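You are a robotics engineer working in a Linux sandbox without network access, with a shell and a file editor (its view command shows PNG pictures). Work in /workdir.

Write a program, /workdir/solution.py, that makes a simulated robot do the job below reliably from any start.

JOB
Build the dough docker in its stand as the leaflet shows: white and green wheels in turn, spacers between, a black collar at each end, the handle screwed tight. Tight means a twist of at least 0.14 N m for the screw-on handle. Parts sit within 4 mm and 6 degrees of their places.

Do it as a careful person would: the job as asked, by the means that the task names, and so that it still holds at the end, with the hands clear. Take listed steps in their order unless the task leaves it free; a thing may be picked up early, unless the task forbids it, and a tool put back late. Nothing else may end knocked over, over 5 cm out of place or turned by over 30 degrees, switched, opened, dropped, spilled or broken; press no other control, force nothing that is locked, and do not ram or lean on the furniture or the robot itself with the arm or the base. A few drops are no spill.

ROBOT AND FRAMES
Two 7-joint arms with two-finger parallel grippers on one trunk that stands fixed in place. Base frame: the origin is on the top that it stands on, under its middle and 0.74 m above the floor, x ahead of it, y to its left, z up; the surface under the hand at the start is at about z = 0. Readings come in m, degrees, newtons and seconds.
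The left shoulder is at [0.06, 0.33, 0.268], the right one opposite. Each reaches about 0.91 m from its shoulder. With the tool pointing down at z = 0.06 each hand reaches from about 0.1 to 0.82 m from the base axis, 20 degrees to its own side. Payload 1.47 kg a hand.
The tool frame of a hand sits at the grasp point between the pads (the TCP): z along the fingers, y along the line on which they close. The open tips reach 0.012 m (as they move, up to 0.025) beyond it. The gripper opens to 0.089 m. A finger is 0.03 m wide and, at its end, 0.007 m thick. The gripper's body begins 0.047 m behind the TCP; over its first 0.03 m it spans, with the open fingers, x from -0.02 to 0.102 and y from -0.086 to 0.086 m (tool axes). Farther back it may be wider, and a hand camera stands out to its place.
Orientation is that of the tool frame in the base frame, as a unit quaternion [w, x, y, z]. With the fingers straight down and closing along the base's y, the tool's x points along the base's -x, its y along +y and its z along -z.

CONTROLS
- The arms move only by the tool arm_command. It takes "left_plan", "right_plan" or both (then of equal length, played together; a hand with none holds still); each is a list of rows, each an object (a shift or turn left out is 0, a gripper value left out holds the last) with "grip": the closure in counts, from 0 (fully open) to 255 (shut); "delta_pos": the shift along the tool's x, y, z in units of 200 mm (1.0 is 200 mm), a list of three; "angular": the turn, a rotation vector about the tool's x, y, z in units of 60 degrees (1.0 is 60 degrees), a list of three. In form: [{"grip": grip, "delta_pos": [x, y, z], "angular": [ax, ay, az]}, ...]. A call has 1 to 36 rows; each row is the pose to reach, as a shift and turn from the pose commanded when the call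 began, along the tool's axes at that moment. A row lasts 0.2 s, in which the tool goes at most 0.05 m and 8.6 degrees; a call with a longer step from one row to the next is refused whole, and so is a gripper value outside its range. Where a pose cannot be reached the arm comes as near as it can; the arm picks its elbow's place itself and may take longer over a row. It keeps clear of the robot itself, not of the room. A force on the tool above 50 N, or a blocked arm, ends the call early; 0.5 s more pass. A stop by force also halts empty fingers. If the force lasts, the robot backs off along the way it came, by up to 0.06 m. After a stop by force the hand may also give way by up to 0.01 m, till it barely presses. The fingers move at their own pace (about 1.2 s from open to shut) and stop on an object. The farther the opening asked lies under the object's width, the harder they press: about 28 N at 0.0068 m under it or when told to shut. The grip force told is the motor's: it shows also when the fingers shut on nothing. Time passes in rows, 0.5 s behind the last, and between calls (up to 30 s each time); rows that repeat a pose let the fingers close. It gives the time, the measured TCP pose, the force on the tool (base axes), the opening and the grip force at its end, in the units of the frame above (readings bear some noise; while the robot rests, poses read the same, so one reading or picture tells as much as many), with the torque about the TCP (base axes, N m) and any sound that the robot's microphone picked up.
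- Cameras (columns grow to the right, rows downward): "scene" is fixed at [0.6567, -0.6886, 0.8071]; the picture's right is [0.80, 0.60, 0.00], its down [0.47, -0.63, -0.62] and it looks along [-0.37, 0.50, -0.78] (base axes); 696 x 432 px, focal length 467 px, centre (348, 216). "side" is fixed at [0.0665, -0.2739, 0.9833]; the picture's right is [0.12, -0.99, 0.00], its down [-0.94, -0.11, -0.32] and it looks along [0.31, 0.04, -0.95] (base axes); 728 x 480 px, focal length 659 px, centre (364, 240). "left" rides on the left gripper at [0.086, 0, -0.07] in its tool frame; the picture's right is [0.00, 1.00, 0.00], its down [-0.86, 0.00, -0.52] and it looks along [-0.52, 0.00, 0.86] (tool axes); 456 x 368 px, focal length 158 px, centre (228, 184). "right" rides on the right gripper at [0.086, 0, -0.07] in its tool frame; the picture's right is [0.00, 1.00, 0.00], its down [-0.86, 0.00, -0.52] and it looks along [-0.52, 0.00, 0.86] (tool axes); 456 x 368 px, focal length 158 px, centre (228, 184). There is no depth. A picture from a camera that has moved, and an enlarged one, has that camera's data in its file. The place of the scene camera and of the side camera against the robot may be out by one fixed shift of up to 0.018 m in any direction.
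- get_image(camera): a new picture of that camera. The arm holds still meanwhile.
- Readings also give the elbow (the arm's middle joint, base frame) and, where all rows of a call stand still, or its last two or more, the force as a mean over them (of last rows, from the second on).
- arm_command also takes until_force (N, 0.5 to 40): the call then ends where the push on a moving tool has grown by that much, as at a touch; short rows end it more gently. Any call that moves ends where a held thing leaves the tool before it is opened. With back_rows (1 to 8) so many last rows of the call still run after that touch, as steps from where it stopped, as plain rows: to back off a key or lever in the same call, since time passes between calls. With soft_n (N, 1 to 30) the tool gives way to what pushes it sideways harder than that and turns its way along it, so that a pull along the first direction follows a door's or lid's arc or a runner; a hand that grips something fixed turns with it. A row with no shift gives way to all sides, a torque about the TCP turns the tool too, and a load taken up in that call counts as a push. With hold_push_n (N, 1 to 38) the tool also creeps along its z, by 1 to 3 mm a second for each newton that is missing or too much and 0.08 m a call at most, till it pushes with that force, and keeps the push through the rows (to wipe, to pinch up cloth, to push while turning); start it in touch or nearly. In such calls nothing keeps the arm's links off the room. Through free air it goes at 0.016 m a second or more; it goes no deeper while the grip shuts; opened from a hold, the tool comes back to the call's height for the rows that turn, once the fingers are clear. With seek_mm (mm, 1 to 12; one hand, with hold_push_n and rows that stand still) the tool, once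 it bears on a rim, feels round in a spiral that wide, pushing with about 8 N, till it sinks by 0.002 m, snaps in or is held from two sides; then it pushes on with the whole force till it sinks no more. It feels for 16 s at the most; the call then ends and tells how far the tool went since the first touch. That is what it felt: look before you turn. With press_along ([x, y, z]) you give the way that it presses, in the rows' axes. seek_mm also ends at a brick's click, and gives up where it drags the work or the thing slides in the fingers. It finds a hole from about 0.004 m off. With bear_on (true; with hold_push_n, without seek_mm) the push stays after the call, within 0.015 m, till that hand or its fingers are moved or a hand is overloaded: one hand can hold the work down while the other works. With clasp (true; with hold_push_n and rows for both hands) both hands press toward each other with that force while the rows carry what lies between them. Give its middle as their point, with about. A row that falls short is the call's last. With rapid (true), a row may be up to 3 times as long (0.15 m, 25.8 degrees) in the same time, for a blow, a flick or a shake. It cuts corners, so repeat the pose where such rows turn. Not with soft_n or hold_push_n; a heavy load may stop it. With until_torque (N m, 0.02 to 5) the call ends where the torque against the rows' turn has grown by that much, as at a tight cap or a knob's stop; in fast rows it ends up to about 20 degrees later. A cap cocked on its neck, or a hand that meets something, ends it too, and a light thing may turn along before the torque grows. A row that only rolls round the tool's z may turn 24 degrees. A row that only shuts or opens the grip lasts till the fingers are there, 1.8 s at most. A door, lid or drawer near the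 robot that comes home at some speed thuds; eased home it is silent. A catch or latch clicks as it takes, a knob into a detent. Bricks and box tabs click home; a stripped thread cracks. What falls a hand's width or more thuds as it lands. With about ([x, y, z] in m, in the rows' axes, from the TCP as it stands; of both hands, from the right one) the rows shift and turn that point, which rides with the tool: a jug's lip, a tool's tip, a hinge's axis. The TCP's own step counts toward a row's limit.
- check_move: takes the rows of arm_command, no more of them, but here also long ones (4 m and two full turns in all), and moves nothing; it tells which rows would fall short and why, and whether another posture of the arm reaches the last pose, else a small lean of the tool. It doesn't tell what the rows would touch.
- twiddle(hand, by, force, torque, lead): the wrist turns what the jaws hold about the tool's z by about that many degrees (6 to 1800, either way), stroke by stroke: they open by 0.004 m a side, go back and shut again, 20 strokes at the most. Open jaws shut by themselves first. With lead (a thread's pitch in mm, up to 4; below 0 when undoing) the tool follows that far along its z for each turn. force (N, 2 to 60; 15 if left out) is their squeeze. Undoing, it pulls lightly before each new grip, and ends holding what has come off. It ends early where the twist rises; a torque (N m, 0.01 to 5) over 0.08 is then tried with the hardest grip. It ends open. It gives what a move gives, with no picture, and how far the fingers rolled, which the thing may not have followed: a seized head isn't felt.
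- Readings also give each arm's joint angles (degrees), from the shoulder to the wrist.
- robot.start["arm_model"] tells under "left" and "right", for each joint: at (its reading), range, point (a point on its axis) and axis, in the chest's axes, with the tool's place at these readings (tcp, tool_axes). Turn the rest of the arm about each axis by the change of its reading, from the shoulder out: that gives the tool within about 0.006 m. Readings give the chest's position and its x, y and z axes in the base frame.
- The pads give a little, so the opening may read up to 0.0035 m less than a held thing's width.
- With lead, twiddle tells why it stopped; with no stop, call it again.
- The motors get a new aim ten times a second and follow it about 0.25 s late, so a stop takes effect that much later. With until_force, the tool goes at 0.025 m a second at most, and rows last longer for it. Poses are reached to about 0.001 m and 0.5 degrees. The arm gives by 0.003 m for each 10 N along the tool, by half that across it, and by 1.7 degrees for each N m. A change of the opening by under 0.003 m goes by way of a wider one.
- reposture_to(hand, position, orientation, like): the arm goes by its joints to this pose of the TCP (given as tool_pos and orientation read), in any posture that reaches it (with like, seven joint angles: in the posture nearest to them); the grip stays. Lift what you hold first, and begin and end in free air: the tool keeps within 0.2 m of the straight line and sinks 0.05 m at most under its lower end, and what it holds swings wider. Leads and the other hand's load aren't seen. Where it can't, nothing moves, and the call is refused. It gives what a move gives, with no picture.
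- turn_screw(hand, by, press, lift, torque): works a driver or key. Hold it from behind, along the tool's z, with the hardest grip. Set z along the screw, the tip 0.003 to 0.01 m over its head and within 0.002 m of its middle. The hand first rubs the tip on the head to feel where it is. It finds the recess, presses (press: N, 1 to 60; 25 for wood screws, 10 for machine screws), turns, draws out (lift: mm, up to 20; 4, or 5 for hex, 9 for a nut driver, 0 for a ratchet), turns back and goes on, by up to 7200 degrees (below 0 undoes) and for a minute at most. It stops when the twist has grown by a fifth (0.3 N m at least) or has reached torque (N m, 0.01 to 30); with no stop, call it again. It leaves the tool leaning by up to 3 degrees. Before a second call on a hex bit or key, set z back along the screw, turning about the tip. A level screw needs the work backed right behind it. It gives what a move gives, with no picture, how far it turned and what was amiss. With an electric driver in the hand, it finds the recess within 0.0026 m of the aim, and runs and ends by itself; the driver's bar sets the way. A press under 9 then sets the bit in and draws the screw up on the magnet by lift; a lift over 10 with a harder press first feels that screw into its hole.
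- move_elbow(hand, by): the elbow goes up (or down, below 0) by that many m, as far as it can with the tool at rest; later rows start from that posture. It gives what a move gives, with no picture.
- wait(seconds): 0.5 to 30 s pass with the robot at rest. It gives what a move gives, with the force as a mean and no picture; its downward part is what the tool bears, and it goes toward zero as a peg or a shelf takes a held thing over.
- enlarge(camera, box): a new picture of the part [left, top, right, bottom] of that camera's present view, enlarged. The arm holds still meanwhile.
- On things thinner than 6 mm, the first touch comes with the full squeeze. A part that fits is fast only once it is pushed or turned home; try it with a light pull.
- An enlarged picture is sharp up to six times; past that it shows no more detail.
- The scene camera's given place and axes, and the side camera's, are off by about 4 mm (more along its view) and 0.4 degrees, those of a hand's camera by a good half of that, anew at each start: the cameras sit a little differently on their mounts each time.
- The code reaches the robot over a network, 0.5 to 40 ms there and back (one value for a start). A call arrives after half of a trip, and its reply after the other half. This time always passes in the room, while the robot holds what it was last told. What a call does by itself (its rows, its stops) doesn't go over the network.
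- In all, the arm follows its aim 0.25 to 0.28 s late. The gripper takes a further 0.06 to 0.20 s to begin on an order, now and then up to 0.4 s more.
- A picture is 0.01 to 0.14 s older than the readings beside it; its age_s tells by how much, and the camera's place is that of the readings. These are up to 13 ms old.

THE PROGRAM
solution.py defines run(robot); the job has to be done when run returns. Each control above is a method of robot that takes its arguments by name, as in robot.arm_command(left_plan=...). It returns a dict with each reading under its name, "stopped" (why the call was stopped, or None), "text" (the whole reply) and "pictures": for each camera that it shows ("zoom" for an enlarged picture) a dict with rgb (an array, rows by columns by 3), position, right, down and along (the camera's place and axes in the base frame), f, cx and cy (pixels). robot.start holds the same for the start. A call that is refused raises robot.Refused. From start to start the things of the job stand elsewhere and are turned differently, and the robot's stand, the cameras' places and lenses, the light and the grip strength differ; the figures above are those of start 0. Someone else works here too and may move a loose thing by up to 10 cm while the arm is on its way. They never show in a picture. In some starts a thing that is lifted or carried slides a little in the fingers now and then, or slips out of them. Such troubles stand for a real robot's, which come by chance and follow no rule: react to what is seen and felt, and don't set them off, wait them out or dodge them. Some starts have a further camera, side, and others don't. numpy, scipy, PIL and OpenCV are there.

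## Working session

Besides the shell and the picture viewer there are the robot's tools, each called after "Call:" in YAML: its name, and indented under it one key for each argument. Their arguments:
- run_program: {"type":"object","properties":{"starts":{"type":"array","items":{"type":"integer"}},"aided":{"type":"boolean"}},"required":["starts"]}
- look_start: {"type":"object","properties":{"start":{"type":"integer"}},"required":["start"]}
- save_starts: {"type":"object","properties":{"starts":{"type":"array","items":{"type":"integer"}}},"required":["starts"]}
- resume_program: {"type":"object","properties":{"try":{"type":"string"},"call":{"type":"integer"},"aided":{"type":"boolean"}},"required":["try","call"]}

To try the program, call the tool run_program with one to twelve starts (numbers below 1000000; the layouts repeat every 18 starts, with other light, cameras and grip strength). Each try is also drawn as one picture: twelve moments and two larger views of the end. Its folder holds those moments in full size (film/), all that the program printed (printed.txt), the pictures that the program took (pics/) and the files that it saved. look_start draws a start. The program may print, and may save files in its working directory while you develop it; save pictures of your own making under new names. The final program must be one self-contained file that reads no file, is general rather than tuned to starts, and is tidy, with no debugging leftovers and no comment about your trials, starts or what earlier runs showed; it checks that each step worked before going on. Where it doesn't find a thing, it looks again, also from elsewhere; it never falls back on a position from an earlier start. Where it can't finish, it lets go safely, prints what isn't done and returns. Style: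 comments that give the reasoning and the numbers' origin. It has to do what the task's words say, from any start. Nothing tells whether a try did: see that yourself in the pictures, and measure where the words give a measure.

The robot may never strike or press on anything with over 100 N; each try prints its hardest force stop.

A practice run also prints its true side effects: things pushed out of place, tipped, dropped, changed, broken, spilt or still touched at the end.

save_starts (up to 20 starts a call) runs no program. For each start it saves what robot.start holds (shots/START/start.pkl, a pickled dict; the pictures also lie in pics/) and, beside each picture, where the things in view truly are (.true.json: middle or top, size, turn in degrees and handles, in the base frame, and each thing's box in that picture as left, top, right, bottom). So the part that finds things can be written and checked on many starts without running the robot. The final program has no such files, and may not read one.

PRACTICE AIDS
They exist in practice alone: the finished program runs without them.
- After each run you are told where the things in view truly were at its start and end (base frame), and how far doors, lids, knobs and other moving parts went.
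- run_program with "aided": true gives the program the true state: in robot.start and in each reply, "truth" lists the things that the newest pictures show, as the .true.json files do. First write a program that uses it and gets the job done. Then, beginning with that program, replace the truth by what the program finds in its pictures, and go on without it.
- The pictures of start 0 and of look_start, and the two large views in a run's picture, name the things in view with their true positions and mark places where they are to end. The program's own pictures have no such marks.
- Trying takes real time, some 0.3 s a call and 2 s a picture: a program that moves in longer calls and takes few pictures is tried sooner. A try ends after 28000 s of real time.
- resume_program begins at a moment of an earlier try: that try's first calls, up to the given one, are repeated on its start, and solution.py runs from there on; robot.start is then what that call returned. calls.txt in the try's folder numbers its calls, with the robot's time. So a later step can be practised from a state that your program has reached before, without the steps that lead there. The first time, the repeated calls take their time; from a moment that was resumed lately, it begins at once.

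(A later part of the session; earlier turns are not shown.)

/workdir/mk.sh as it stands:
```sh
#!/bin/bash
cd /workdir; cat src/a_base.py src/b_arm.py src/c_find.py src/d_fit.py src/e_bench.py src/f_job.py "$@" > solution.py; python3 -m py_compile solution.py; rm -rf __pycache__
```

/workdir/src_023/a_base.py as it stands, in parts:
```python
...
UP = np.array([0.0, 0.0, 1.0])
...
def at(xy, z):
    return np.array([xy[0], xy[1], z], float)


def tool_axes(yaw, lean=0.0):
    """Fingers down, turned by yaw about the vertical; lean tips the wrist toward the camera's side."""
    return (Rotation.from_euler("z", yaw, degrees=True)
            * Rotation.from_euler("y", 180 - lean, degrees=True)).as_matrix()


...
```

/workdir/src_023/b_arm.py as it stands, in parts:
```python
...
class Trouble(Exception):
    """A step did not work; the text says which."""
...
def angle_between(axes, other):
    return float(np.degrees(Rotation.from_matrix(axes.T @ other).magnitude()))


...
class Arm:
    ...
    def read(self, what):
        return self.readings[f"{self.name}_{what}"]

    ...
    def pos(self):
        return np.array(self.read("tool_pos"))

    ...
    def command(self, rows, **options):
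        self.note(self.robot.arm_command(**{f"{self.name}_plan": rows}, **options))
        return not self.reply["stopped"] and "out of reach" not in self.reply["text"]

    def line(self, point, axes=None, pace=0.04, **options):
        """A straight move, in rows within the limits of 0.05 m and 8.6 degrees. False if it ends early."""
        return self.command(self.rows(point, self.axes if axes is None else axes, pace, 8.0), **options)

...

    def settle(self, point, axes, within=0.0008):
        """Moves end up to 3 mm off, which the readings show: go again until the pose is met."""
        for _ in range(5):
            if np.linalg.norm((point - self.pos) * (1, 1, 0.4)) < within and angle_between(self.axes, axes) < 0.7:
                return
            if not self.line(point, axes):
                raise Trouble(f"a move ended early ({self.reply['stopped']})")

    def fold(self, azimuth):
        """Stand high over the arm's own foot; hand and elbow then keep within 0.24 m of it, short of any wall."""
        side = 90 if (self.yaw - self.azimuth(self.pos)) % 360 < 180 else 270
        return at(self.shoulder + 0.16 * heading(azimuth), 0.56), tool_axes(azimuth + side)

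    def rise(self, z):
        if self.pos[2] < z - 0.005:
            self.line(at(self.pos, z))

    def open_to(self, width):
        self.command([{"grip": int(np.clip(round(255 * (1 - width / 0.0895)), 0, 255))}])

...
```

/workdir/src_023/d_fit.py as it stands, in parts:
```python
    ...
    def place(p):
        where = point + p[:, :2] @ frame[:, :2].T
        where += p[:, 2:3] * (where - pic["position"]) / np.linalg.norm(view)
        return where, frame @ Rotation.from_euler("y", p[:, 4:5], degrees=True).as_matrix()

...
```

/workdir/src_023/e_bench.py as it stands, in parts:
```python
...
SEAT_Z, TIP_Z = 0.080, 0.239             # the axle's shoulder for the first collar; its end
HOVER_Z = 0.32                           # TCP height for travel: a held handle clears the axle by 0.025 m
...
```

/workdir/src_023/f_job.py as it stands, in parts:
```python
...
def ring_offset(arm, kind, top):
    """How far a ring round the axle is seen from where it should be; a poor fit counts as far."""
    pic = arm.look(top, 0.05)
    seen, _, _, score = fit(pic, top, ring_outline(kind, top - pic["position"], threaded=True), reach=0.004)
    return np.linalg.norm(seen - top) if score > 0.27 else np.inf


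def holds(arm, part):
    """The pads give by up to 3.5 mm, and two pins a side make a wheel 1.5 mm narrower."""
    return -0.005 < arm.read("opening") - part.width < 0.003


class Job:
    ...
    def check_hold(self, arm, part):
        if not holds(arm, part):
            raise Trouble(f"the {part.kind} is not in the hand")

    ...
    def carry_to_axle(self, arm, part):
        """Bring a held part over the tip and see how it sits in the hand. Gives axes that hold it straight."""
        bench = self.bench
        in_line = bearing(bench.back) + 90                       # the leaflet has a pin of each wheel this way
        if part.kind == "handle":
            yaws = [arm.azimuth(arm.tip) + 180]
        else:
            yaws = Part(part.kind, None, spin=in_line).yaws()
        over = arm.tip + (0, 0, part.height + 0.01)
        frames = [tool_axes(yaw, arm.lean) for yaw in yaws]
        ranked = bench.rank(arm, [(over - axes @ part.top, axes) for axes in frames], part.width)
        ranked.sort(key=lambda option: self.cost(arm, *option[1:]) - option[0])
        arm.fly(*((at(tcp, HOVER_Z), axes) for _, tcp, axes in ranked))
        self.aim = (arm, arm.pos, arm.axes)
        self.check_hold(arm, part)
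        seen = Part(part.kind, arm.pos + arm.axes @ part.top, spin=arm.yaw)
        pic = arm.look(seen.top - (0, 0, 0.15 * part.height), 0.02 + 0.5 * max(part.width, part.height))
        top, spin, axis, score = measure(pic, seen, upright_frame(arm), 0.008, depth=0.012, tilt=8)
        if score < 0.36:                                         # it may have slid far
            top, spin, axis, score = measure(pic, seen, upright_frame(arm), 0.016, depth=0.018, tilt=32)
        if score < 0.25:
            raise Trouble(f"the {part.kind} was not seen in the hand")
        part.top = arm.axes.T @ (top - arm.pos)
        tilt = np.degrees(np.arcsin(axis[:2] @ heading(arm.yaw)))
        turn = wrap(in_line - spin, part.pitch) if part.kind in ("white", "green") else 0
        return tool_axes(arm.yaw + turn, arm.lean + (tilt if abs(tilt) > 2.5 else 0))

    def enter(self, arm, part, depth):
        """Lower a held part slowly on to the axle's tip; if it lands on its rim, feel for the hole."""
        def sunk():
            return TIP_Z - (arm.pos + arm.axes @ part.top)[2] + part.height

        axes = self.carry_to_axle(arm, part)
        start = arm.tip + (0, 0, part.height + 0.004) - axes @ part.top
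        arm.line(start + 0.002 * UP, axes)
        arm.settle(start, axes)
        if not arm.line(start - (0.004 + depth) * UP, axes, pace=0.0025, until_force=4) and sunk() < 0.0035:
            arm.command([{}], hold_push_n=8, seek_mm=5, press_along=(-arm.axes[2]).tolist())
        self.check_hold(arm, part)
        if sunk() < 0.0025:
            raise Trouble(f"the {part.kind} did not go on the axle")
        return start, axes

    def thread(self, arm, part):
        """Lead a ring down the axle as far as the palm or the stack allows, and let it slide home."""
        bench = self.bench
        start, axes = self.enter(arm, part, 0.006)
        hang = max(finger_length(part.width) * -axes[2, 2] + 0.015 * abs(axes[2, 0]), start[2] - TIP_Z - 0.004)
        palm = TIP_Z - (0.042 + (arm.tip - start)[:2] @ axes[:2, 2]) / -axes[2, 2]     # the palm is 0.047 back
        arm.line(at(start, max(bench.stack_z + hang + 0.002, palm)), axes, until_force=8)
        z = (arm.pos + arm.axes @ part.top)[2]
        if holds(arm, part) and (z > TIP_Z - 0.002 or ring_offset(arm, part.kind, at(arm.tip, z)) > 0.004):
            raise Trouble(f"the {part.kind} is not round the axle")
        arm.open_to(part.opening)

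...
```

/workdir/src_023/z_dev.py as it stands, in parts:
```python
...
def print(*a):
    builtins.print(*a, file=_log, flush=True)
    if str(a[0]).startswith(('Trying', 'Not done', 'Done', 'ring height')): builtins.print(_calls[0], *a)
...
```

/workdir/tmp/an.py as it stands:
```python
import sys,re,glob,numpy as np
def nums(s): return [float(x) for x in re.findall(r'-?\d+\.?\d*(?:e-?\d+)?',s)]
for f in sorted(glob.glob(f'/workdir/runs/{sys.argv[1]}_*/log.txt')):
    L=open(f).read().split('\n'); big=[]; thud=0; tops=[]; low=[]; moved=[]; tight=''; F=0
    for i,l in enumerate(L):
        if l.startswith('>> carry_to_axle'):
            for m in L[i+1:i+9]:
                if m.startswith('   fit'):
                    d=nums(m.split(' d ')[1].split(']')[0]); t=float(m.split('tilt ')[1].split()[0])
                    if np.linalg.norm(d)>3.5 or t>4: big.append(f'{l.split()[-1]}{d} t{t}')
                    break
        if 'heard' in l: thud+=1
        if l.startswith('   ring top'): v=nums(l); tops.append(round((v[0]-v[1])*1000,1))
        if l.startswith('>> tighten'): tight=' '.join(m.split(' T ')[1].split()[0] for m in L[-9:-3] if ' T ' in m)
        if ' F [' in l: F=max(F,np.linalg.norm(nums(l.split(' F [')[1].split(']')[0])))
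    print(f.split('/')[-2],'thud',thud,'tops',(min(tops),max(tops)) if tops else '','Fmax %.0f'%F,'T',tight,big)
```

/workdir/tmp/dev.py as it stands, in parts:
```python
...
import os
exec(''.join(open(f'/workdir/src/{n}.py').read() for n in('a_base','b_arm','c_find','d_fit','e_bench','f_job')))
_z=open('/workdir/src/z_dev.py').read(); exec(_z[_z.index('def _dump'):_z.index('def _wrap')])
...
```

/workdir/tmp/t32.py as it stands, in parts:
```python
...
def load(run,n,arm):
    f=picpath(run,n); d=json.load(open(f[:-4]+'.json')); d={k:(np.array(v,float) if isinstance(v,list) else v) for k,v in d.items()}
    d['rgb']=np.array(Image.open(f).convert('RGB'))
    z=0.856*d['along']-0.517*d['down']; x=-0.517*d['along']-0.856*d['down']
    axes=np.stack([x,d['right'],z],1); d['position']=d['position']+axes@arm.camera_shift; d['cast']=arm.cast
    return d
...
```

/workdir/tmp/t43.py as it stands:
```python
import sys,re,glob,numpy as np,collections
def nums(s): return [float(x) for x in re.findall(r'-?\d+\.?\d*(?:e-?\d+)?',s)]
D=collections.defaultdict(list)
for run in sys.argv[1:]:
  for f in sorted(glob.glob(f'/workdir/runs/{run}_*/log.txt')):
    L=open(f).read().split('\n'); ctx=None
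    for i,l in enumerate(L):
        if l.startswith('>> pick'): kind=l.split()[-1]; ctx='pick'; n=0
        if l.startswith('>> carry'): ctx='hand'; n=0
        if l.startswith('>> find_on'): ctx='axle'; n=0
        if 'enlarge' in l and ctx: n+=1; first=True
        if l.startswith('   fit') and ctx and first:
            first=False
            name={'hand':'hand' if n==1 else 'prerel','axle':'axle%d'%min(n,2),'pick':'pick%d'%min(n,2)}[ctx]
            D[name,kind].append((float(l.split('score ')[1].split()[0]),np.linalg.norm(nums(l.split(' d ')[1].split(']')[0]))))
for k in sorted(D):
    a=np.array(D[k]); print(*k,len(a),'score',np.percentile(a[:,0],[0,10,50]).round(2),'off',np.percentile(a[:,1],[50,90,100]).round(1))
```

```bash
cd /workdir; cat > tmp/sub.py <<'E'
def sub(f,a,b):
    f='/workdir/src/'+f+'.py'; s=open(f).read(); assert s.count(a)==1,(f,a,s.count(a)); open(f,'w').write(s.replace(a,b))
def between(f,a,b,new):
    f='/workdir/src/'+f+'.py'; s=open(f).read(); assert s.count(a)==1,(f,a,s.count(a)); i=s.index(a); j=s.index(b,i+1) if b else len(s); open(f,'w').write(s[:i]+new+s[j:])
E
cd tmp; python3 - <<'E'
from sub import *
sub('f_job','''"""Bring a held part over the tip and see how it sits in the hand. Gives axes that hold it straight."""''',
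 '''"""Bring a held part over the tip and see how it sits: (its foot in tool axes, axes that hold it straight)."""''')
sub('f_job','''        return tool_axes(arm.yaw + turn, arm.lean + (tilt if abs(tilt) > 2.5 else 0))
''','''        foot = part.top - part.height * arm.axes.T @ axis
        return foot, tool_axes(arm.yaw + turn, arm.lean + (tilt if abs(tilt) > 2.5 else 0))
''')
between('f_job','    def enter(self','    def thread(self','''    def enter(self, arm, part, depth):
        """Lower a held part slowly on to the axle's tip.

        There is no feeling for the hole: the axle is loose in its stand and follows what rubs on it.
        """
        foot, axes = self.carry_to_axle(arm, part)
        start = arm.tip + 0.004 * UP - axes @ foot
        arm.line(start + 0.002 * UP, axes)
        arm.settle(start, axes, about=foot)
        arm.line(start - (0.004 + depth) * UP, axes, pace=0.0025, until_force=4)
        self.check_hold(arm, part)
        if (arm.pos + arm.axes @ foot)[2] > TIP_Z - 0.003:       # the handle sinks by 5 mm, then meets the thread
            raise Trouble(f"the {part.kind} landed on the axle's rim")
        return start, axes

''')
sub('f_job','''        z = (arm.pos + arm.axes @ part.top)[2]
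        if holds(arm, part) and (z > TIP_Z - 0.002 or ring_offset(arm, part.kind, at(arm.tip, z)) > 0.004):
''','''        top = arm.pos + arm.axes @ part.top
        if holds(arm, part) and (top[2] > TIP_Z - 0.002 or ring_offset(arm, part.kind, top) > 0.004):
''')
between('b_arm','    def settle(self','    def fold(','''    def settle(self, point, axes, within=0.0008, about=(0, 0, 0)):
        """Moves end up to 3 mm off, which the readings show: go again until a point on the tool is in place."""
        for _ in range(5):
            miss = point - self.pos + (axes - self.axes) @ about
            if np.linalg.norm(miss * (1, 1, 0.4)) < within and angle_between(self.axes, axes) < 0.7:
                return
            if not self.line(point, axes):
                raise Trouble(f"a move ended early ({self.reply['stopped'] or 'out of reach'})")

''')
E
cd ..; ./mk.sh src/z_dev.py
```

```text
(no output)
```

Call:
run_program:
  starts: [162,163,164,165,166,167,168,169,170]

```text
start 162: the program ran to its end; ended at 572 s after 442 calls; force stops 0; side effects: none; picture: runs/024_start162/film.png
truly, at the start (base frame, m): end collar middle [0.545, -0.443, 0.025], turned -28.0 degrees; fine pin wheel middle [0.283, -0.027, 0.025], turned -52.0 degrees; spacer middle [0.494, -0.416, 0.025], turned -14.0 degrees; coarse pin wheel middle [0.488, -0.232, 0.025], turned -7.0 degrees; spacer middle [0.442, -0.389, 0.025], turned 0.0 degrees; fine pin wheel middle [0.328, -0.102, 0.025], turned -24.0 degrees; spacer middle [0.391, -0.362, 0.025], turned 14.0 degrees; coarse pin wheel middle [0.524, -0.349, 0.025], turned 21.0 degrees; spacer middle [0.144, -0.105, 0.025], turned -3.0 degrees; fine pin wheel middle [0.208, -0.071, 0.025], turned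 4.0 degrees; spacer middle [0.173, -0.155, 0.025], turned 11.0 degrees; coarse pin wheel middle [0.447, -0.309, 0.025], turned 49.0 degrees; spacer middle [0.203, -0.205, 0.025], turned 25.0 degrees; fine pin wheel middle [0.253, -0.146, 0.025], turned 32.0 degrees; end collar middle [0.114, -0.055, 0.025], turned 39.0 degrees; screw-on handle middle [0.565, -0.272, 0.058], turned -28.0 degrees
truly, at the end (base frame, m): end collar middle [0.34, -0.226, 0.218], turned -30.0 degrees; fine pin wheel middle [0.34, -0.226, 0.208], turned -49.0 degrees; spacer middle [0.34, -0.226, 0.198], turned -10.0 degrees; coarse pin wheel middle [0.34, -0.226, 0.151], turned -61.0 degrees; spacer middle [0.34, -0.226, 0.161], turned -4.0 degrees; fine pin wheel middle [0.34, -0.226, 0.132], turned -37.0 degrees; spacer middle [0.34, -0.226, 0.123], turned 27.0 degrees; coarse pin wheel middle [0.34, -0.226, 0.189], turned 20.0 degrees; spacer middle [0.339, -0.226, 0.179], turned -20.0 degrees; fine pin wheel middle [0.339, -0.226, 0.17], turned -7.0 degrees; spacer middle [0.34, -0.226, 0.142], turned 7.0 degrees; coarse pin wheel middle [0.34, -0.226, 0.114], turned 20.0 degrees; spacer middle [0.339, -0.227, 0.104], turned 9.0 degrees; fine pin wheel middle [0.339, -0.226, 0.095], turned 35.0 degrees; end collar middle [0.339, -0.227, 0.085], turned 55.0 degrees; screw-on handle middle [0.339, -0.226, 0.264], turned -73.0 degrees

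start 163: the program ran to its end; ended at 553 s after 428 calls; force stops 0; side effects: none; picture: runs/024_start163/film.png
truly, at the start (base frame, m): end collar middle [0.575, -0.439, 0.025], turned -18.0 degrees; fine pin wheel middle [0.279, -0.02, 0.025], turned -50.0 degrees; spacer middle [0.52, -0.421, 0.025], turned -4.0 degrees; coarse pin wheel middle [0.482, -0.241, 0.025], turned 3.0 degrees; spacer middle [0.465, -0.404, 0.025], turned 10.0 degrees; fine pin wheel middle [0.326, -0.093, 0.025], turned -22.0 degrees; spacer middle [0.409, -0.386, 0.025], turned 24.0 degrees; coarse pin wheel middle [0.538, -0.35, 0.025], turned 31.0 degrees; spacer middle [0.142, -0.104, 0.025], turned -1.0 degrees; fine pin wheel middle [0.206, -0.068, 0.025], turned 6.0 degrees; spacer middle [0.174, -0.153, 0.025], turned 13.0 degrees; coarse pin wheel middle [0.455, -0.324, 0.025], turned 59.0 degrees; spacer middle [0.206, -0.201, 0.025], turned 27.0 degrees; fine pin wheel middle [0.253, -0.141, 0.025], turned 34.0 degrees; end collar middle [0.111, -0.055, 0.025], turned 41.0 degrees; screw-on handle middle [0.564, -0.268, 0.058], turned -18.0 degrees
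truly, at the end (base frame, m): end collar middle [0.339, -0.226, 0.218], turned -17.0 degrees; fine pin wheel middle [0.339, -0.226, 0.208], turned -51.0 degrees; spacer middle [0.339, -0.226, 0.198], turned -9.0 degrees; coarse pin wheel middle [0.34, -0.226, 0.114], turned 23.0 degrees; spacer middle [0.339, -0.226, 0.161], turned 10.0 degrees; fine pin wheel middle [0.34, -0.226, 0.132], turned -28.0 degrees; spacer middle [0.339, -0.226, 0.123], turned 23.0 degrees; coarse pin wheel middle [0.34, -0.226, 0.189], turned 22.0 degrees; spacer middle [0.339, -0.226, 0.179], turned -14.0 degrees; fine pin wheel middle [0.34, -0.226, 0.17], turned -6.0 degrees; spacer middle [0.339, -0.226, 0.142], turned 24.0 degrees; coarse pin wheel middle [0.34, -0.226, 0.151], turned 57.0 degrees; spacer middle [0.34, -0.226, 0.104], turned 19.0 degrees; fine pin wheel middle [0.34, -0.226, 0.095], turned 40.0 degrees; end collar middle [0.339, -0.226, 0.085], turned 40.0 degrees; screw-on handle middle [0.339, -0.226, 0.264], turned 17.0 degrees

start 164: the program ran to its end; ended at 574 s after 455 calls; force stops 0; side effects: none; picture: runs/024_start164/film.png
truly, at the start (base frame, m): end collar middle [0.108, 0.016, 0.025], turned -135.0 degrees; fine pin wheel middle [0.605, 0.247, 0.025], turned -114.0 degrees; spacer middle [0.15, 0.057, 0.025], turned -121.0 degrees; coarse pin wheel middle [0.327, 0.008, 0.025], turned -114.0 degrees; spacer middle [0.191, 0.098, 0.025], turned -107.0 degrees; fine pin wheel middle [0.559, 0.173, 0.025], turned -86.0 degrees; spacer middle [0.232, 0.139, 0.025], turned -93.0 degrees; coarse pin wheel middle [0.204, 0.008, 0.025], turned -86.0 degrees; spacer middle [0.47, 0.334, 0.025], turned -65.0 degrees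; fine pin wheel middle [0.53, 0.293, 0.025], turned -58.0 degrees; spacer middle [0.44, 0.284, 0.025], turned -51.0 degrees; coarse pin wheel middle [0.266, 0.07, 0.025], turned -58.0 degrees; spacer middle [0.41, 0.235, 0.025], turned -37.0 degrees; fine pin wheel middle [0.485, 0.218, 0.025], turned -30.0 degrees; end collar middle [0.5, 0.384, 0.025], turned -23.0 degrees; screw-on handle middle [0.265, -0.054, 0.058], turned -135.0 degrees
truly, at the end (base frame, m): end collar middle [0.339, 0.156, 0.218], turned -137.0 degrees; fine pin wheel middle [0.339, 0.156, 0.208], turned -117.0 degrees; spacer middle [0.339, 0.156, 0.179], turned -130.0 degrees; coarse pin wheel middle [0.339, 0.156, 0.189], turned -139.0 degrees; spacer middle [0.339, 0.156, 0.142], turned -111.0 degrees; fine pin wheel middle [0.339, 0.156, 0.132], turned -96.0 degrees; spacer middle [0.339, 0.155, 0.123], turned -109.0 degrees; coarse pin wheel middle [0.339, 0.156, 0.151], turned -70.0 degrees; spacer middle [0.339, 0.155, 0.198], turned -62.0 degrees; fine pin wheel middle [0.34, 0.156, 0.17], turned -49.0 degrees; spacer middle [0.339, 0.156, 0.161], turned -50.0 degrees; coarse pin wheel middle [0.339, 0.156, 0.114], turned -70.0 degrees; spacer middle [0.339, 0.155, 0.104], turned -35.0 degrees; fine pin wheel middle [0.339, 0.156, 0.095], turned -49.0 degrees; end collar middle [0.339, 0.155, 0.085], turned -18.0 degrees; screw-on handle middle [0.339, 0.156, 0.264], turned -125.0 degrees

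start 165: the program ran to its end; ended at 570 s after 448 calls; force stops 0; side effects: none; picture: runs/024_start165/film.png
truly, at the start (base frame, m): end collar middle [0.087, 0.047, 0.025], turned -132.0 degrees; fine pin wheel middle [0.563, 0.241, 0.025], turned -152.0 degrees; spacer middle [0.126, 0.09, 0.025], turned -118.0 degrees; coarse pin wheel middle [0.306, 0.049, 0.025], turned -111.0 degrees; spacer middle [0.166, 0.133, 0.025], turned -104.0 degrees; fine pin wheel middle [0.482, 0.209, 0.025], turned -124.0 degrees; spacer middle [0.205, 0.175, 0.025], turned -90.0 degrees; coarse pin wheel middle [0.183, 0.044, 0.025], turned -83.0 degrees; spacer middle [0.508, 0.391, 0.025], turned -103.0 degrees; fine pin wheel middle [0.531, 0.322, 0.025], turned -96.0 degrees; spacer middle [0.454, 0.37, 0.025], turned -89.0 degrees; coarse pin wheel middle [0.242, 0.108, 0.025], turned -55.0 degrees; spacer middle [0.4, 0.349, 0.025], turned -75.0 degrees; fine pin wheel middle [0.45, 0.29, 0.025], turned -68.0 degrees; end collar middle [0.562, 0.412, 0.025], turned -61.0 degrees; screw-on handle middle [0.247, -0.015, 0.058], turned -132.0 degrees
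truly, at the end (base frame, m): end collar middle [0.339, 0.155, 0.085], turned -138.0 degrees; fine pin wheel middle [0.34, 0.155, 0.17], turned -160.0 degrees; spacer middle [0.34, 0.156, 0.161], turned -109.0 degrees; coarse pin wheel middle [0.339, 0.155, 0.151], turned -141.0 degrees; spacer middle [0.339, 0.156, 0.123], turned -111.0 degrees; fine pin wheel middle [0.339, 0.156, 0.095], turned -143.0 degrees; spacer middle [0.339, 0.155, 0.104], turned -117.0 degrees; coarse pin wheel middle [0.339, 0.155, 0.189], turned -67.0 degrees; spacer middle [0.34, 0.156, 0.198], turned -119.0 degrees; fine pin wheel middle [0.339, 0.156, 0.208], turned -93.0 degrees; spacer middle [0.34, 0.156, 0.179], turned -83.0 degrees; coarse pin wheel middle [0.339, 0.155, 0.114], turned -68.0 degrees; spacer middle [0.339, 0.155, 0.142], turned -77.0 degrees; fine pin wheel middle [0.339, 0.155, 0.132], turned -73.0 degrees; end collar middle [0.34, 0.156, 0.218], turned -69.0 degrees; screw-on handle middle [0.339, 0.156, 0.264], turned -125.0 degrees

start 166: the program ran to its end; ended at 575 s after 454 calls; force stops 0; side effects: none; picture: runs/024_start166/film.png
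truly, at the start (base frame, m): end collar middle [0.178, -0.365, 0.025], turned -83.0 degrees; fine pin wheel middle [0.377, 0.171, 0.025], turned -100.0 degrees; spacer middle [0.171, -0.307, 0.025], turned -69.0 degrees; coarse pin wheel middle [0.32, -0.198, 0.025], turned -62.0 degrees; spacer middle [0.165, -0.25, 0.025], turned -55.0 degrees; fine pin wheel middle [0.351, 0.088, 0.025], turned -72.0 degrees; spacer middle [0.158, -0.192, 0.025], turned -41.0 degrees; coarse pin wheel middle [0.243, -0.295, 0.025], turned -34.0 degrees; spacer middle [0.225, 0.222, 0.025], turned -51.0 degrees; fine pin wheel middle [0.294, 0.197, 0.025], turned -44.0 degrees; spacer middle [0.208, 0.167, 0.025], turned -37.0 degrees; coarse pin wheel middle [0.233, -0.208, 0.025], turned -6.0 degrees; spacer middle [0.19, 0.112, 0.025], turned -23.0 degrees; fine pin wheel middle [0.268, 0.114, 0.025], turned -16.0 degrees; end collar middle [0.242, 0.278, 0.025], turned -9.0 degrees; screw-on handle middle [0.33, -0.285, 0.058], turned -83.0 degrees
truly, at the end (base frame, m): end collar middle [0.23, -0.05, 0.085], turned -99.0 degrees; fine pin wheel middle [0.23, -0.05, 0.208], turned -93.0 degrees; spacer middle [0.23, -0.05, 0.179], turned -66.0 degrees; coarse pin wheel middle [0.23, -0.05, 0.151], turned -56.0 degrees; spacer middle [0.23, -0.05, 0.142], turned -76.0 degrees; fine pin wheel middle [0.23, -0.05, 0.132], turned -69.0 degrees; spacer middle [0.23, -0.05, 0.104], turned -61.0 degrees; coarse pin wheel middle [0.23, -0.05, 0.189], turned 14.0 degrees; spacer middle [0.23, -0.05, 0.198], turned -57.0 degrees; fine pin wheel middle [0.23, -0.05, 0.17], turned -49.0 degrees; spacer middle [0.23, -0.05, 0.161], turned -42.0 degrees; coarse pin wheel middle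 [0.23, -0.051, 0.114], turned -19.0 degrees; spacer middle [0.23, -0.05, 0.123], turned -33.0 degrees; fine pin wheel middle [0.23, -0.05, 0.095], turned -18.0 degrees; end collar middle [0.23, -0.05, 0.218], turned -11.0 degrees; screw-on handle middle [0.23, -0.05, 0.264], turned -35.0 degrees

start 167: the program ran to its end; ended at 569 s after 442 calls; force stops 0; side effects: none; picture: runs/024_start167/film.png
truly, at the start (base frame, m): end collar middle [0.399, -0.554, 0.025], turned -39.0 degrees; fine pin wheel middle [0.207, -0.001, 0.025], turned -35.0 degrees; spacer middle [0.354, -0.518, 0.025], turned -25.0 degrees; coarse pin wheel middle [0.383, -0.336, 0.025], turned -18.0 degrees; spacer middle [0.309, -0.482, 0.025], turned -11.0 degrees; fine pin wheel middle [0.272, -0.06, 0.025], turned -7.0 degrees; spacer middle [0.263, -0.445, 0.025], turned 3.0 degrees; coarse pin wheel middle [0.397, -0.458, 0.025], turned 10.0 degrees; spacer middle [0.097, -0.117, 0.025], turned 14.0 degrees; fine pin wheel middle [0.149, -0.066, 0.025], turned 21.0 degrees; spacer middle [0.14, -0.156, 0.025], turned 28.0 degrees; coarse pin wheel middle [0.329, -0.404, 0.025], turned 38.0 degrees; spacer middle [0.182, -0.195, 0.025], turned 42.0 degrees; fine pin wheel middle [0.213, -0.124, 0.025], turned 49.0 degrees; end collar middle [0.054, -0.078, 0.025], turned 56.0 degrees; screw-on handle middle [0.451, -0.391, 0.058], turned -39.0 degrees
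truly, at the end (base frame, m): end collar middle [0.339, -0.226, 0.218], turned -45.0 degrees; fine pin wheel middle [0.339, -0.226, 0.208], turned -27.0 degrees; spacer middle [0.339, -0.226, 0.198], turned -32.0 degrees; coarse pin wheel middle [0.339, -0.227, 0.114], turned 22.0 degrees; spacer middle [0.34, -0.226, 0.161], turned -12.0 degrees; fine pin wheel middle [0.339, -0.226, 0.132], turned -5.0 degrees; spacer middle [0.339, -0.226, 0.142], turned -7.0 degrees; coarse pin wheel middle [0.339, -0.226, 0.189], turned 20.0 degrees; spacer middle [0.339, -0.226, 0.179], turned 14.0 degrees; fine pin wheel middle [0.339, -0.226, 0.17], turned 17.0 degrees; spacer middle [0.34, -0.226, 0.123], turned 29.0 degrees; coarse pin wheel middle [0.34, -0.226, 0.151], turned 57.0 degrees; spacer middle [0.34, -0.226, 0.104], turned 47.0 degrees; fine pin wheel middle [0.34, -0.226, 0.095], turned 37.0 degrees; end collar middle [0.339, -0.226, 0.085], turned -51.0 degrees; screw-on handle middle [0.339, -0.226, 0.264], turned -73.0 degrees

start 168: the program ran to its end; ended at 572 s after 439 calls; force stops 0; side effects: none; picture: runs/024_start168/film.png
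truly, at the start (base frame, m): end collar middle [0.365, -0.561, 0.025], turned -61.0 degrees; fine pin wheel middle [0.307, 0.035, 0.025], turned -42.0 degrees; spacer middle [0.337, -0.511, 0.025], turned -47.0 degrees; coarse pin wheel middle [0.433, -0.353, 0.025], turned -40.0 degrees; spacer middle [0.309, -0.46, 0.025], turned -33.0 degrees; fine pin wheel middle [0.365, -0.03, 0.025], turned -14.0 degrees; spacer middle [0.281, -0.409, 0.025], turned -19.0 degrees; coarse pin wheel middle [0.399, -0.471, 0.025], turned -12.0 degrees; spacer middle [0.184, -0.067, 0.025], turned 7.0 degrees; fine pin wheel middle [0.242, -0.022, 0.025], turned 14.0 degrees; spacer middle [0.222, -0.111, 0.025], turned 21.0 degrees; coarse pin wheel middle [0.357, -0.396, 0.025], turned 16.0 degrees; spacer middle [0.26, -0.154, 0.025], turned 35.0 degrees; fine pin wheel middle [0.299, -0.087, 0.025], turned 42.0 degrees; end collar middle [0.146, -0.023, 0.025], turned 49.0 degrees; screw-on handle middle [0.475, -0.429, 0.058], turned -61.0 degrees
truly, at the end (base frame, m): end collar middle [0.339, -0.226, 0.218], turned -59.0 degrees; fine pin wheel middle [0.339, -0.226, 0.208], turned -49.0 degrees; spacer middle [0.339, -0.226, 0.198], turned -47.0 degrees; coarse pin wheel middle [0.339, -0.226, 0.114], turned -38.0 degrees; spacer middle [0.339, -0.226, 0.179], turned -39.0 degrees; fine pin wheel middle [0.339, -0.226, 0.132], turned -4.0 degrees; spacer middle [0.339, -0.226, 0.142], turned -14.0 degrees; coarse pin wheel middle [0.339, -0.226, 0.189], turned -13.0 degrees; spacer middle [0.339, -0.226, 0.161], turned 5.0 degrees; fine pin wheel middle [0.339, -0.226, 0.17], turned 18.0 degrees; spacer middle [0.34, -0.226, 0.123], turned 24.0 degrees; coarse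 pin wheel middle [0.34, -0.226, 0.151], turned 21.0 degrees; spacer middle [0.339, -0.226, 0.104], turned 46.0 degrees; fine pin wheel middle [0.339, -0.226, 0.095], turned 40.0 degrees; end collar middle [0.339, -0.226, 0.085], turned 37.0 degrees; screw-on handle middle [0.339, -0.226, 0.264], turned -73.0 degrees

start 169: the program ran to its end; ended at 586 s after 465 calls; force stops 0; side effects: none; picture: runs/024_start169/film.png
truly, at the start (base frame, m): end collar middle [0.379, -0.559, 0.025], turned -41.0 degrees; fine pin wheel middle [0.235, -0.003, 0.025], turned -41.0 degrees; spacer middle [0.335, -0.521, 0.025], turned -27.0 degrees; coarse pin wheel middle [0.371, -0.341, 0.025], turned -20.0 degrees; spacer middle [0.291, -0.483, 0.025], turned -13.0 degrees; fine pin wheel middle [0.293, -0.067, 0.025], turned -13.0 degrees; spacer middle [0.248, -0.445, 0.025], turned 1.0 degrees; coarse pin wheel middle [0.38, -0.464, 0.025], turned 8.0 degrees; spacer middle [0.113, -0.107, 0.025], turned 8.0 degrees; fine pin wheel middle [0.17, -0.061, 0.025], turned 15.0 degrees; spacer middle [0.152, -0.15, 0.025], turned 22.0 degrees; coarse pin wheel middle [0.314, -0.407, 0.025], turned 36.0 degrees; spacer middle [0.191, -0.193, 0.025], turned 36.0 degrees; fine pin wheel middle [0.228, -0.126, 0.025], turned 43.0 degrees; end collar middle [0.074, -0.064, 0.025], turned 50.0 degrees; screw-on handle middle [0.437, -0.398, 0.058], turned -41.0 degrees
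truly, at the end (base frame, m): end collar middle [0.339, -0.226, 0.218], turned -49.0 degrees; fine pin wheel middle [0.339, -0.226, 0.208], turned -51.0 degrees; spacer middle [0.339, -0.226, 0.198], turned -31.0 degrees; coarse pin wheel middle [0.34, -0.226, 0.114], turned -15.0 degrees; spacer middle [0.339, -0.226, 0.179], turned 4.0 degrees; fine pin wheel middle [0.339, -0.226, 0.132], turned -5.0 degrees; spacer middle [0.339, -0.227, 0.142], turned -19.0 degrees; coarse pin wheel middle [0.339, -0.227, 0.189], turned 19.0 degrees; spacer middle [0.339, -0.226, 0.161], turned 5.0 degrees; fine pin wheel middle [0.339, -0.227, 0.17], turned 20.0 degrees; spacer middle [0.34, -0.226, 0.123], turned 17.0 degrees; coarse pin wheel middle [0.339, -0.227, 0.151], turned 56.0 degrees; spacer middle [0.339, -0.227, 0.104], turned 68.0 degrees; fine pin wheel middle [0.339, -0.226, 0.095], turned 39.0 degrees; end collar middle [0.34, -0.226, 0.085], turned 53.0 degrees; screw-on handle middle [0.339, -0.226, 0.264], turned 17.0 degrees

start 170: the program ran to its end; ended at 565 s after 453 calls; force stops 0; side effects: none; picture: runs/024_start170/film.png
truly, at the start (base frame, m): end collar middle [0.425, -0.542, 0.025], turned -54.0 degrees; fine pin wheel middle [0.157, -0.054, 0.025], turned -13.0 degrees; spacer middle [0.391, -0.495, 0.025], turned -40.0 degrees; coarse pin wheel middle [0.466, -0.327, 0.025], turned -33.0 degrees; spacer middle [0.357, -0.449, 0.025], turned -26.0 degrees; fine pin wheel middle [0.239, -0.083, 0.025], turned 15.0 degrees; spacer middle [0.323, -0.402, 0.025], turned -12.0 degrees; coarse pin wheel middle [0.448, -0.449, 0.025], turned -5.0 degrees; spacer middle [0.1, -0.204, 0.025], turned 36.0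 degrees; fine pin wheel middle [0.128, -0.136, 0.025], turned 43.0 degrees; spacer middle [0.155, -0.223, 0.025], turned 50.0 degrees; coarse pin wheel middle [0.396, -0.379, 0.025], turned 23.0 degrees; spacer middle [0.21, -0.243, 0.025], turned 64.0 degrees; fine pin wheel middle [0.21, -0.165, 0.025], turned 71.0 degrees; end collar middle [0.046, -0.184, 0.025], turned 78.0 degrees; screw-on handle middle [0.518, -0.398, 0.058], turned -54.0 degrees
truly, at the end (base frame, m): end collar middle [0.34, -0.226, 0.218], turned -54.0 degrees; fine pin wheel middle [0.34, -0.226, 0.208], turned -2.0 degrees; spacer middle [0.339, -0.226, 0.198], turned -39.0 degrees; coarse pin wheel middle [0.339, -0.226, 0.151], turned -16.0 degrees; spacer middle [0.339, -0.226, 0.142], turned -37.0 degrees; fine pin wheel middle [0.339, -0.226, 0.132], turned 16.0 degrees; spacer middle [0.34, -0.226, 0.123], turned -19.0 degrees; coarse pin wheel middle [0.339, -0.226, 0.189], turned -14.0 degrees; spacer middle [0.34, -0.226, 0.161], turned 40.0 degrees; fine pin wheel middle [0.34, -0.226, 0.17], turned 43.0 degrees; spacer middle [0.34, -0.226, 0.179], turned 52.0 degrees; coarse pin wheel middle [0.339, -0.226, 0.114], turned 23.0 degrees; spacer middle [0.34, -0.226, 0.104], turned 51.0 degrees; fine pin wheel middle [0.34, -0.226, 0.095], turned 77.0 degrees; screw-on handle middle [0.34, -0.226, 0.264], turned -73.0 degrees; docker axle middle [0.34, -0.226, 0.122], turned -48.0 degrees
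```

```bash
cd /workdir; cp -r src src_024; python3 tmp/an.py 024; python3 tmp/t43.py 024 | grep -v pick; for f in runs/024_*/log.txt; do echo $f $(tail -14 $f | grep " T " | sed 's/.* T \([-0-9.]*\) w \([0-9.]*\).*/\1/' | tr '\n' ' '); done
```

```text
024_start162 thud 0 tops (-1.0, 2.4) Fmax 3 T -0.02 []
024_start163 thud 0 tops (-0.8, 3.4) Fmax 2 T -0.01 []
024_start164 thud 1 tops (-0.9, 3.8) Fmax 4 T 0.0 []
024_start165 thud 0 tops (-0.3, 3.9) Fmax 3 T 0.02 []
024_start166 thud 0 tops (-1.1, 2.7) Fmax 2 T -0.02 []
024_start167 thud 1 tops (-2.4, 2.2) Fmax 2 T 0.0 ['collar[0.7, 0.9, -0.9] t4.4']
024_start168 thud 0 tops (-0.9, 2.5) Fmax 2 T -0.01 []
024_start169 thud 0 tops (-1.5, 2.1) Fmax 2 T -0.04 []
024_start170 thud 1 tops (-0.8, 3.2) Fmax 2 T 0.02 []
axle1 collar 18 score [0.49 0.5  0.54] off [1.  1.4 1.7]
axle1 green 27 score [0.42 0.43 0.45] off [0.6 1.  1.4]
axle1 handle 18 score [0.45 0.49 0.52] off [1.5 2.4 2.9]
axle1 spacer 54 score [0.59 0.61 0.64] off [0.6 1.3 1.6]
axle1 white 36 score [0.33 0.34 0.38] off [0.8 1.4 1.8]
hand collar 18 score [0.56 0.58 0.61] off [1.1 1.6 1.8]
hand green 27 score [0.54 0.56 0.58] off [0.9 1.5 2.6]
hand handle 9 score [0.6  0.61 0.62] off [2.3 3.4 3.5]
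hand spacer 54 score [0.44 0.6  0.64] off [0.9 1.8 2.2]
hand white 36 score [0.5  0.51 0.52] off [1.  1.6 2.5]
prerel collar 18 score [0.39 0.46 0.52] off [0.4 0.8 1.7]
prerel green 27 score [0.4  0.41 0.47] off [0.4 0.7 0.8]
prerel spacer 54 score [0.47 0.51 0.56] off [0.4 0.7 1.6]
prerel white 36 score [0.35 0.38 0.39] off [0.4 0.8 1. ]
runs/024_start162/log.txt 0.23 0.26 0.24 0.21 0.37 -0.02 -0.02 -0.03
runs/024_start163/log.txt 0.18 0.24 0.23 0.2 0.53 0.02 -0.01 0.0
runs/024_start164/log.txt 0.22 0.22 0.24 0.23 0.37 -0.04 0.0 0.02
runs/024_start165/log.txt 0.23 0.26 0.24 0.24 0.4 0.02 0.02 -0.02
runs/024_start166/log.txt 0.22 0.25 0.22 0.25 0.5 0.02 -0.02 -0.02
runs/024_start167/log.txt 0.17 0.25 0.22 0.2 0.49 0.03 0.0 -0.01
runs/024_start168/log.txt 0.19 0.28 0.25 0.26 0.37 0.01 -0.01 0.01
runs/024_start169/log.txt 0.22 0.26 0.21 0.26 0.51 -0.01 -0.04 -0.02
runs/024_start170/log.txt 0.17 0.2 0.2 0.24 0.38 0.01 0.02 0.0
```

View /workdir/runs/024_start170/film.png

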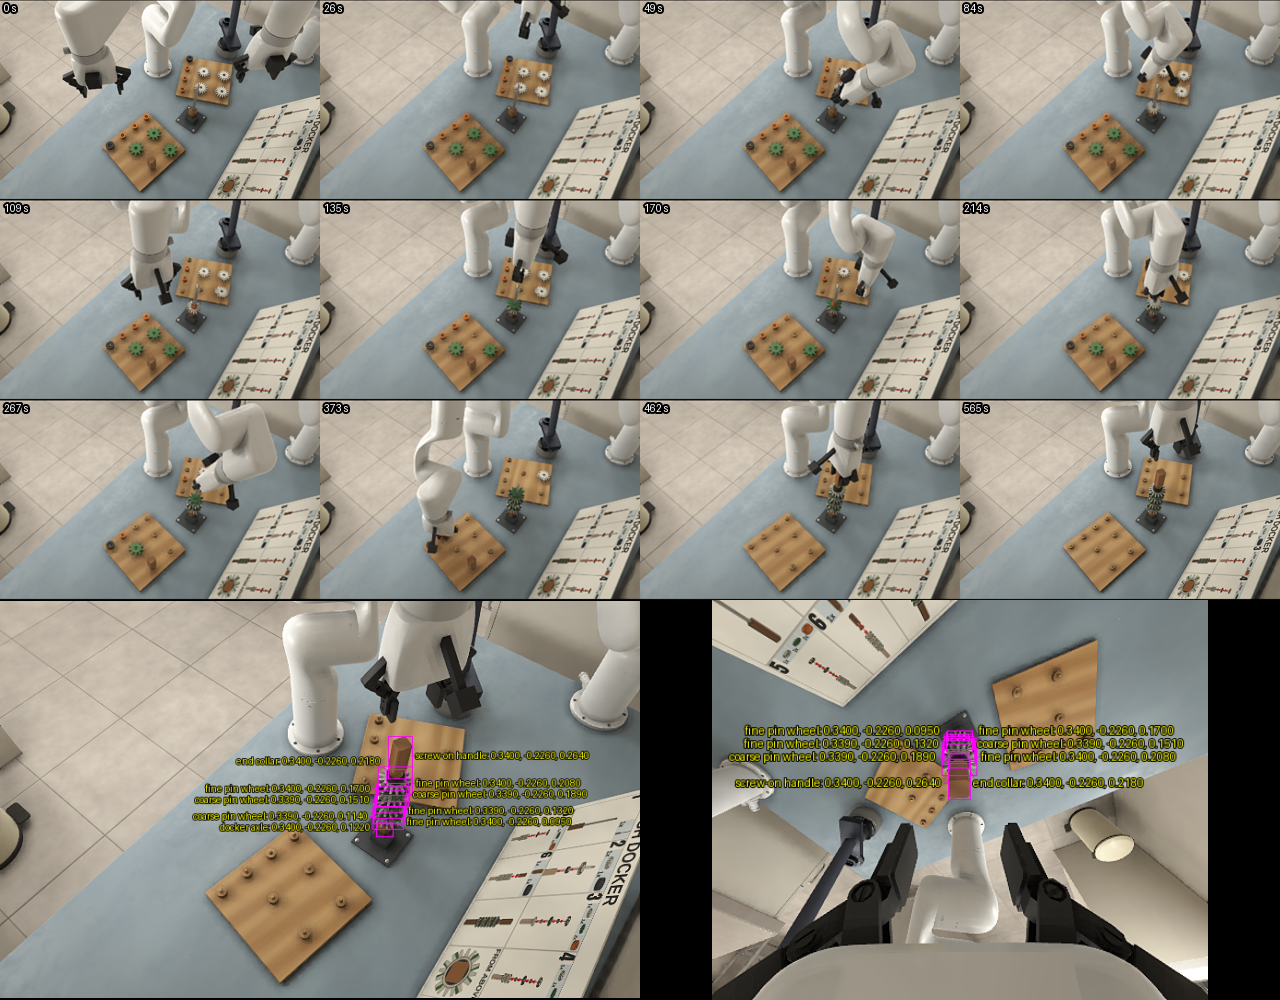

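```bash
cd /workdir/tmp; cat > t44.py <<'E'
import re,numpy as np
def nums(s): return [float(x) for x in re.findall(r'-?\d+\.?\d*(?:e-?\d+)?',s)]
E={'024_start162':[-7,-4,11,-13,-4,-4,-1],'024_start163':[-2,-1,-2.5,-3,-3,-2,-3],'024_start167':[-5,-2,-2,-3,-2.5,-4,-1.5],'024_start168':[-2,10,-1,-3,-1.5,-1,-1],'024_start169':[-3,-3,-2,-4,.5,-5,-3],'024_start170':[-10,-1,-3.5,-4,1,-2,1],'023_start152':[.5,-3,-6.5,-3,-6,0,0],'023_start157':[-2.5,-3,-4,-3,-3,-2,-3]}
rows=[]
for r,e in E.items():
    L=open(f'/workdir/runs/{r}/log.txt').read().split('\n'); k=0
    print(r,[l for l in L if l.startswith('   stand')], [round(np.degrees(np.arctan2(*nums(l.split('] [')[1])[1::-1])),1) for l in L if l.startswith('   stand')])
    for i,l in enumerate(L):
        if l.startswith('   tip'): tip=np.array(nums(l)[:2])
        if l.startswith('>> find_on_axle') and l.split()[-1] in('white','green'):
            p=np.array(nums(L[i-2])[:3]); rows.append((e[k],k,((p[:2]-tip)*1000).round(1),round(np.linalg.norm(p[:2]-tip)*1000,1),r)); k+=1
for x in sorted(rows,key=lambda x:-abs(x[0]+2.5)):
    if x[1]<4: print(*x)
E
python3 t44.py; python3 -c "
import json,glob
for k in (0,2,4,8):
  for f in glob.glob(f'/workdir/shots/{k}/pics/*scene*.true.json'):
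    d=json.load(open(f)); d=d if isinstance(d,list) else d.get('things',d)
    print(k,[ {a:b for a,b in t.items() if a!='box'} for t in d if not any(w in t.get('name','') for w in ('wheel','spacer','collar'))])
"
```

```text
024_start162 ['   stand [ 0.3394 -0.2256] [0.7431 0.6691] 0.2140000000000001'] [np.float64(42.0)]
024_start163 ['   stand [ 0.3398 -0.2254] [0.7431 0.6691] 0.22400000000000012'] [np.float64(42.0)]
024_start167 ['   stand [ 0.3401 -0.2257] [0.7314 0.682 ] 0.17400000000000007'] [np.float64(43.0)]
024_start168 ['   stand [ 0.34  -0.227] [0.7314 0.682 ] 0.23600000000000013'] [np.float64(43.0)]
024_start169 ['   stand [ 0.3401 -0.2273] [0.7431 0.6691] 0.17600000000000007'] [np.float64(42.0)]
024_start170 ['   stand [ 0.3396 -0.2251] [0.7431 0.6691] 0.1980000000000001'] [np.float64(42.0)]
023_start152 ['   stand [ 0.3401 -0.2262] [0.7431 0.6691] 0.2000000000000001'] [np.float64(42.0)]
023_start157 ['   stand [ 0.3394 -0.2254] [0.7431 0.6691] 0.22800000000000012'] [np.float64(42.0)]
11 2 [1.3 0.4] 1.4 024_start162
10 1 [-1.  -0.2] 1.0 024_start168
-13 3 [1.5 0.7] 1.7 024_start162
-10 0 [-0.1  1.3] 1.3 024_start170
-7 0 [1.5 0.7] 1.7 024_start162
-6.5 2 [0.4 1.4] 1.5 023_start152
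0.5 0 [0.5 1.2] 1.3 023_start152
-5 0 [-0.3  0.3] 0.4 024_start167
-4 1 [-0.1  0. ] 0.1 024_start162
-1 1 [0.5 0.8] 0.9 024_start163
-1 2 [-0.2 -0.6] 0.6 024_start168
-4 3 [-0.3  1.2] 1.2 024_start169
-1 1 [1.1 0.2] 1.1 024_start170
-4 3 [0.1 0.4] 0.4 024_start170
-4 2 [-0.2 -0.3] 0.4 023_start157
-3.5 2 [-0.2  0.3] 0.4 024_start170
-2 0 [0.4 0.5] 0.6 024_start163
-3 3 [-0.1  0.2] 0.2 024_start163
-2 1 [0.2 0.1] 0.2 024_start167
-2 2 [-0.6  0.2] 0.6 024_start167
-3 3 [ 0.8 -0.9] 1.2 024_start167
-2 0 [0.4 0.5] 0.6 024_start168
-3 3 [-0.1  0. ] 0.1 024_start168
-3 0 [-0.1  1.8] 1.8 024_start169
-3 1 [-0.7  0.6] 0.9 024_start169
-2 2 [0.  1.6] 1.6 024_start169
-3 1 [1.3 0.9] 1.6 023_start152
-3 3 [-0.2  0.6] 0.6 023_start152
-3 1 [-0.9 -0.5] 1.0 023_start157
-3 3 [-0.2  0.5] 0.5 023_start157
-2.5 2 [-0.6  0.2] 0.6 024_start163
-2.5 0 [-0.2  0.2] 0.3 023_start157
0 [{'name': 'screw-on handle', 'centre': [0.565, -0.272, 0.058], 'size': [0.024, 0.024, 0.075], 'yaw': -28.0, 'tilt': 0, 'foot_top_z': [0.02, 0.095]}]
2 [{'name': 'screw-on handle', 'centre': [0.265, -0.054, 0.058], 'size': [0.024, 0.024, 0.075], 'yaw': -135.0, 'tilt': 0, 'foot_top_z': [0.02, 0.095]}]
4 [{'name': 'screw-on handle', 'centre': [0.33, -0.285, 0.058], 'size': [0.024, 0.024, 0.075], 'yaw': -83.0, 'tilt': 0, 'foot_top_z': [0.02, 0.095]}]
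8 [{'name': 'screw-on handle', 'centre': [0.518, -0.398, 0.058], 'size': [0.024, 0.024, 0.075], 'yaw': -54.0, 'tilt': 0, 'foot_top_z': [0.02, 0.095]}]
```

```bash
cd /workdir/tmp; python3 - <<'E'
from sub import *
sub('f_job','''        top = arm.pos + arm.axes @ part.top
''','''        arm.settle(at(start, arm.pos[2]), axes, 0.0007)          # an axle held askew would flick the ring round
        top = arm.pos + arm.axes @ part.top
''')
E
cd ..; cat > src/y_drop.py <<'E'

_pick = Job.pick; _n = [0]
_plan = {2: 0.08, 4: 0.15, 6: 0.06, 8: 0.32, 11: 0.32}
def _dropping(self, kind):
    _pick(self, kind); _n[0] += 1
    if _n[0] in _plan:
        arm = self.working
        arm.line(at(arm.pos, _plan[_n[0]]) + (0.004, 0.003, 0))
        print('Trying DROP', kind, _plan[_n[0]])
        arm.open_to(self.held.width + 0.008); arm.command([{"grip": 255}])
        arm.rise(HOVER_Z); self.check_hold(arm, self.held)
Job.pick = _dropping
E
./mk.sh src/z_dev.py src/y_drop.py
```

```text
(no output)
```

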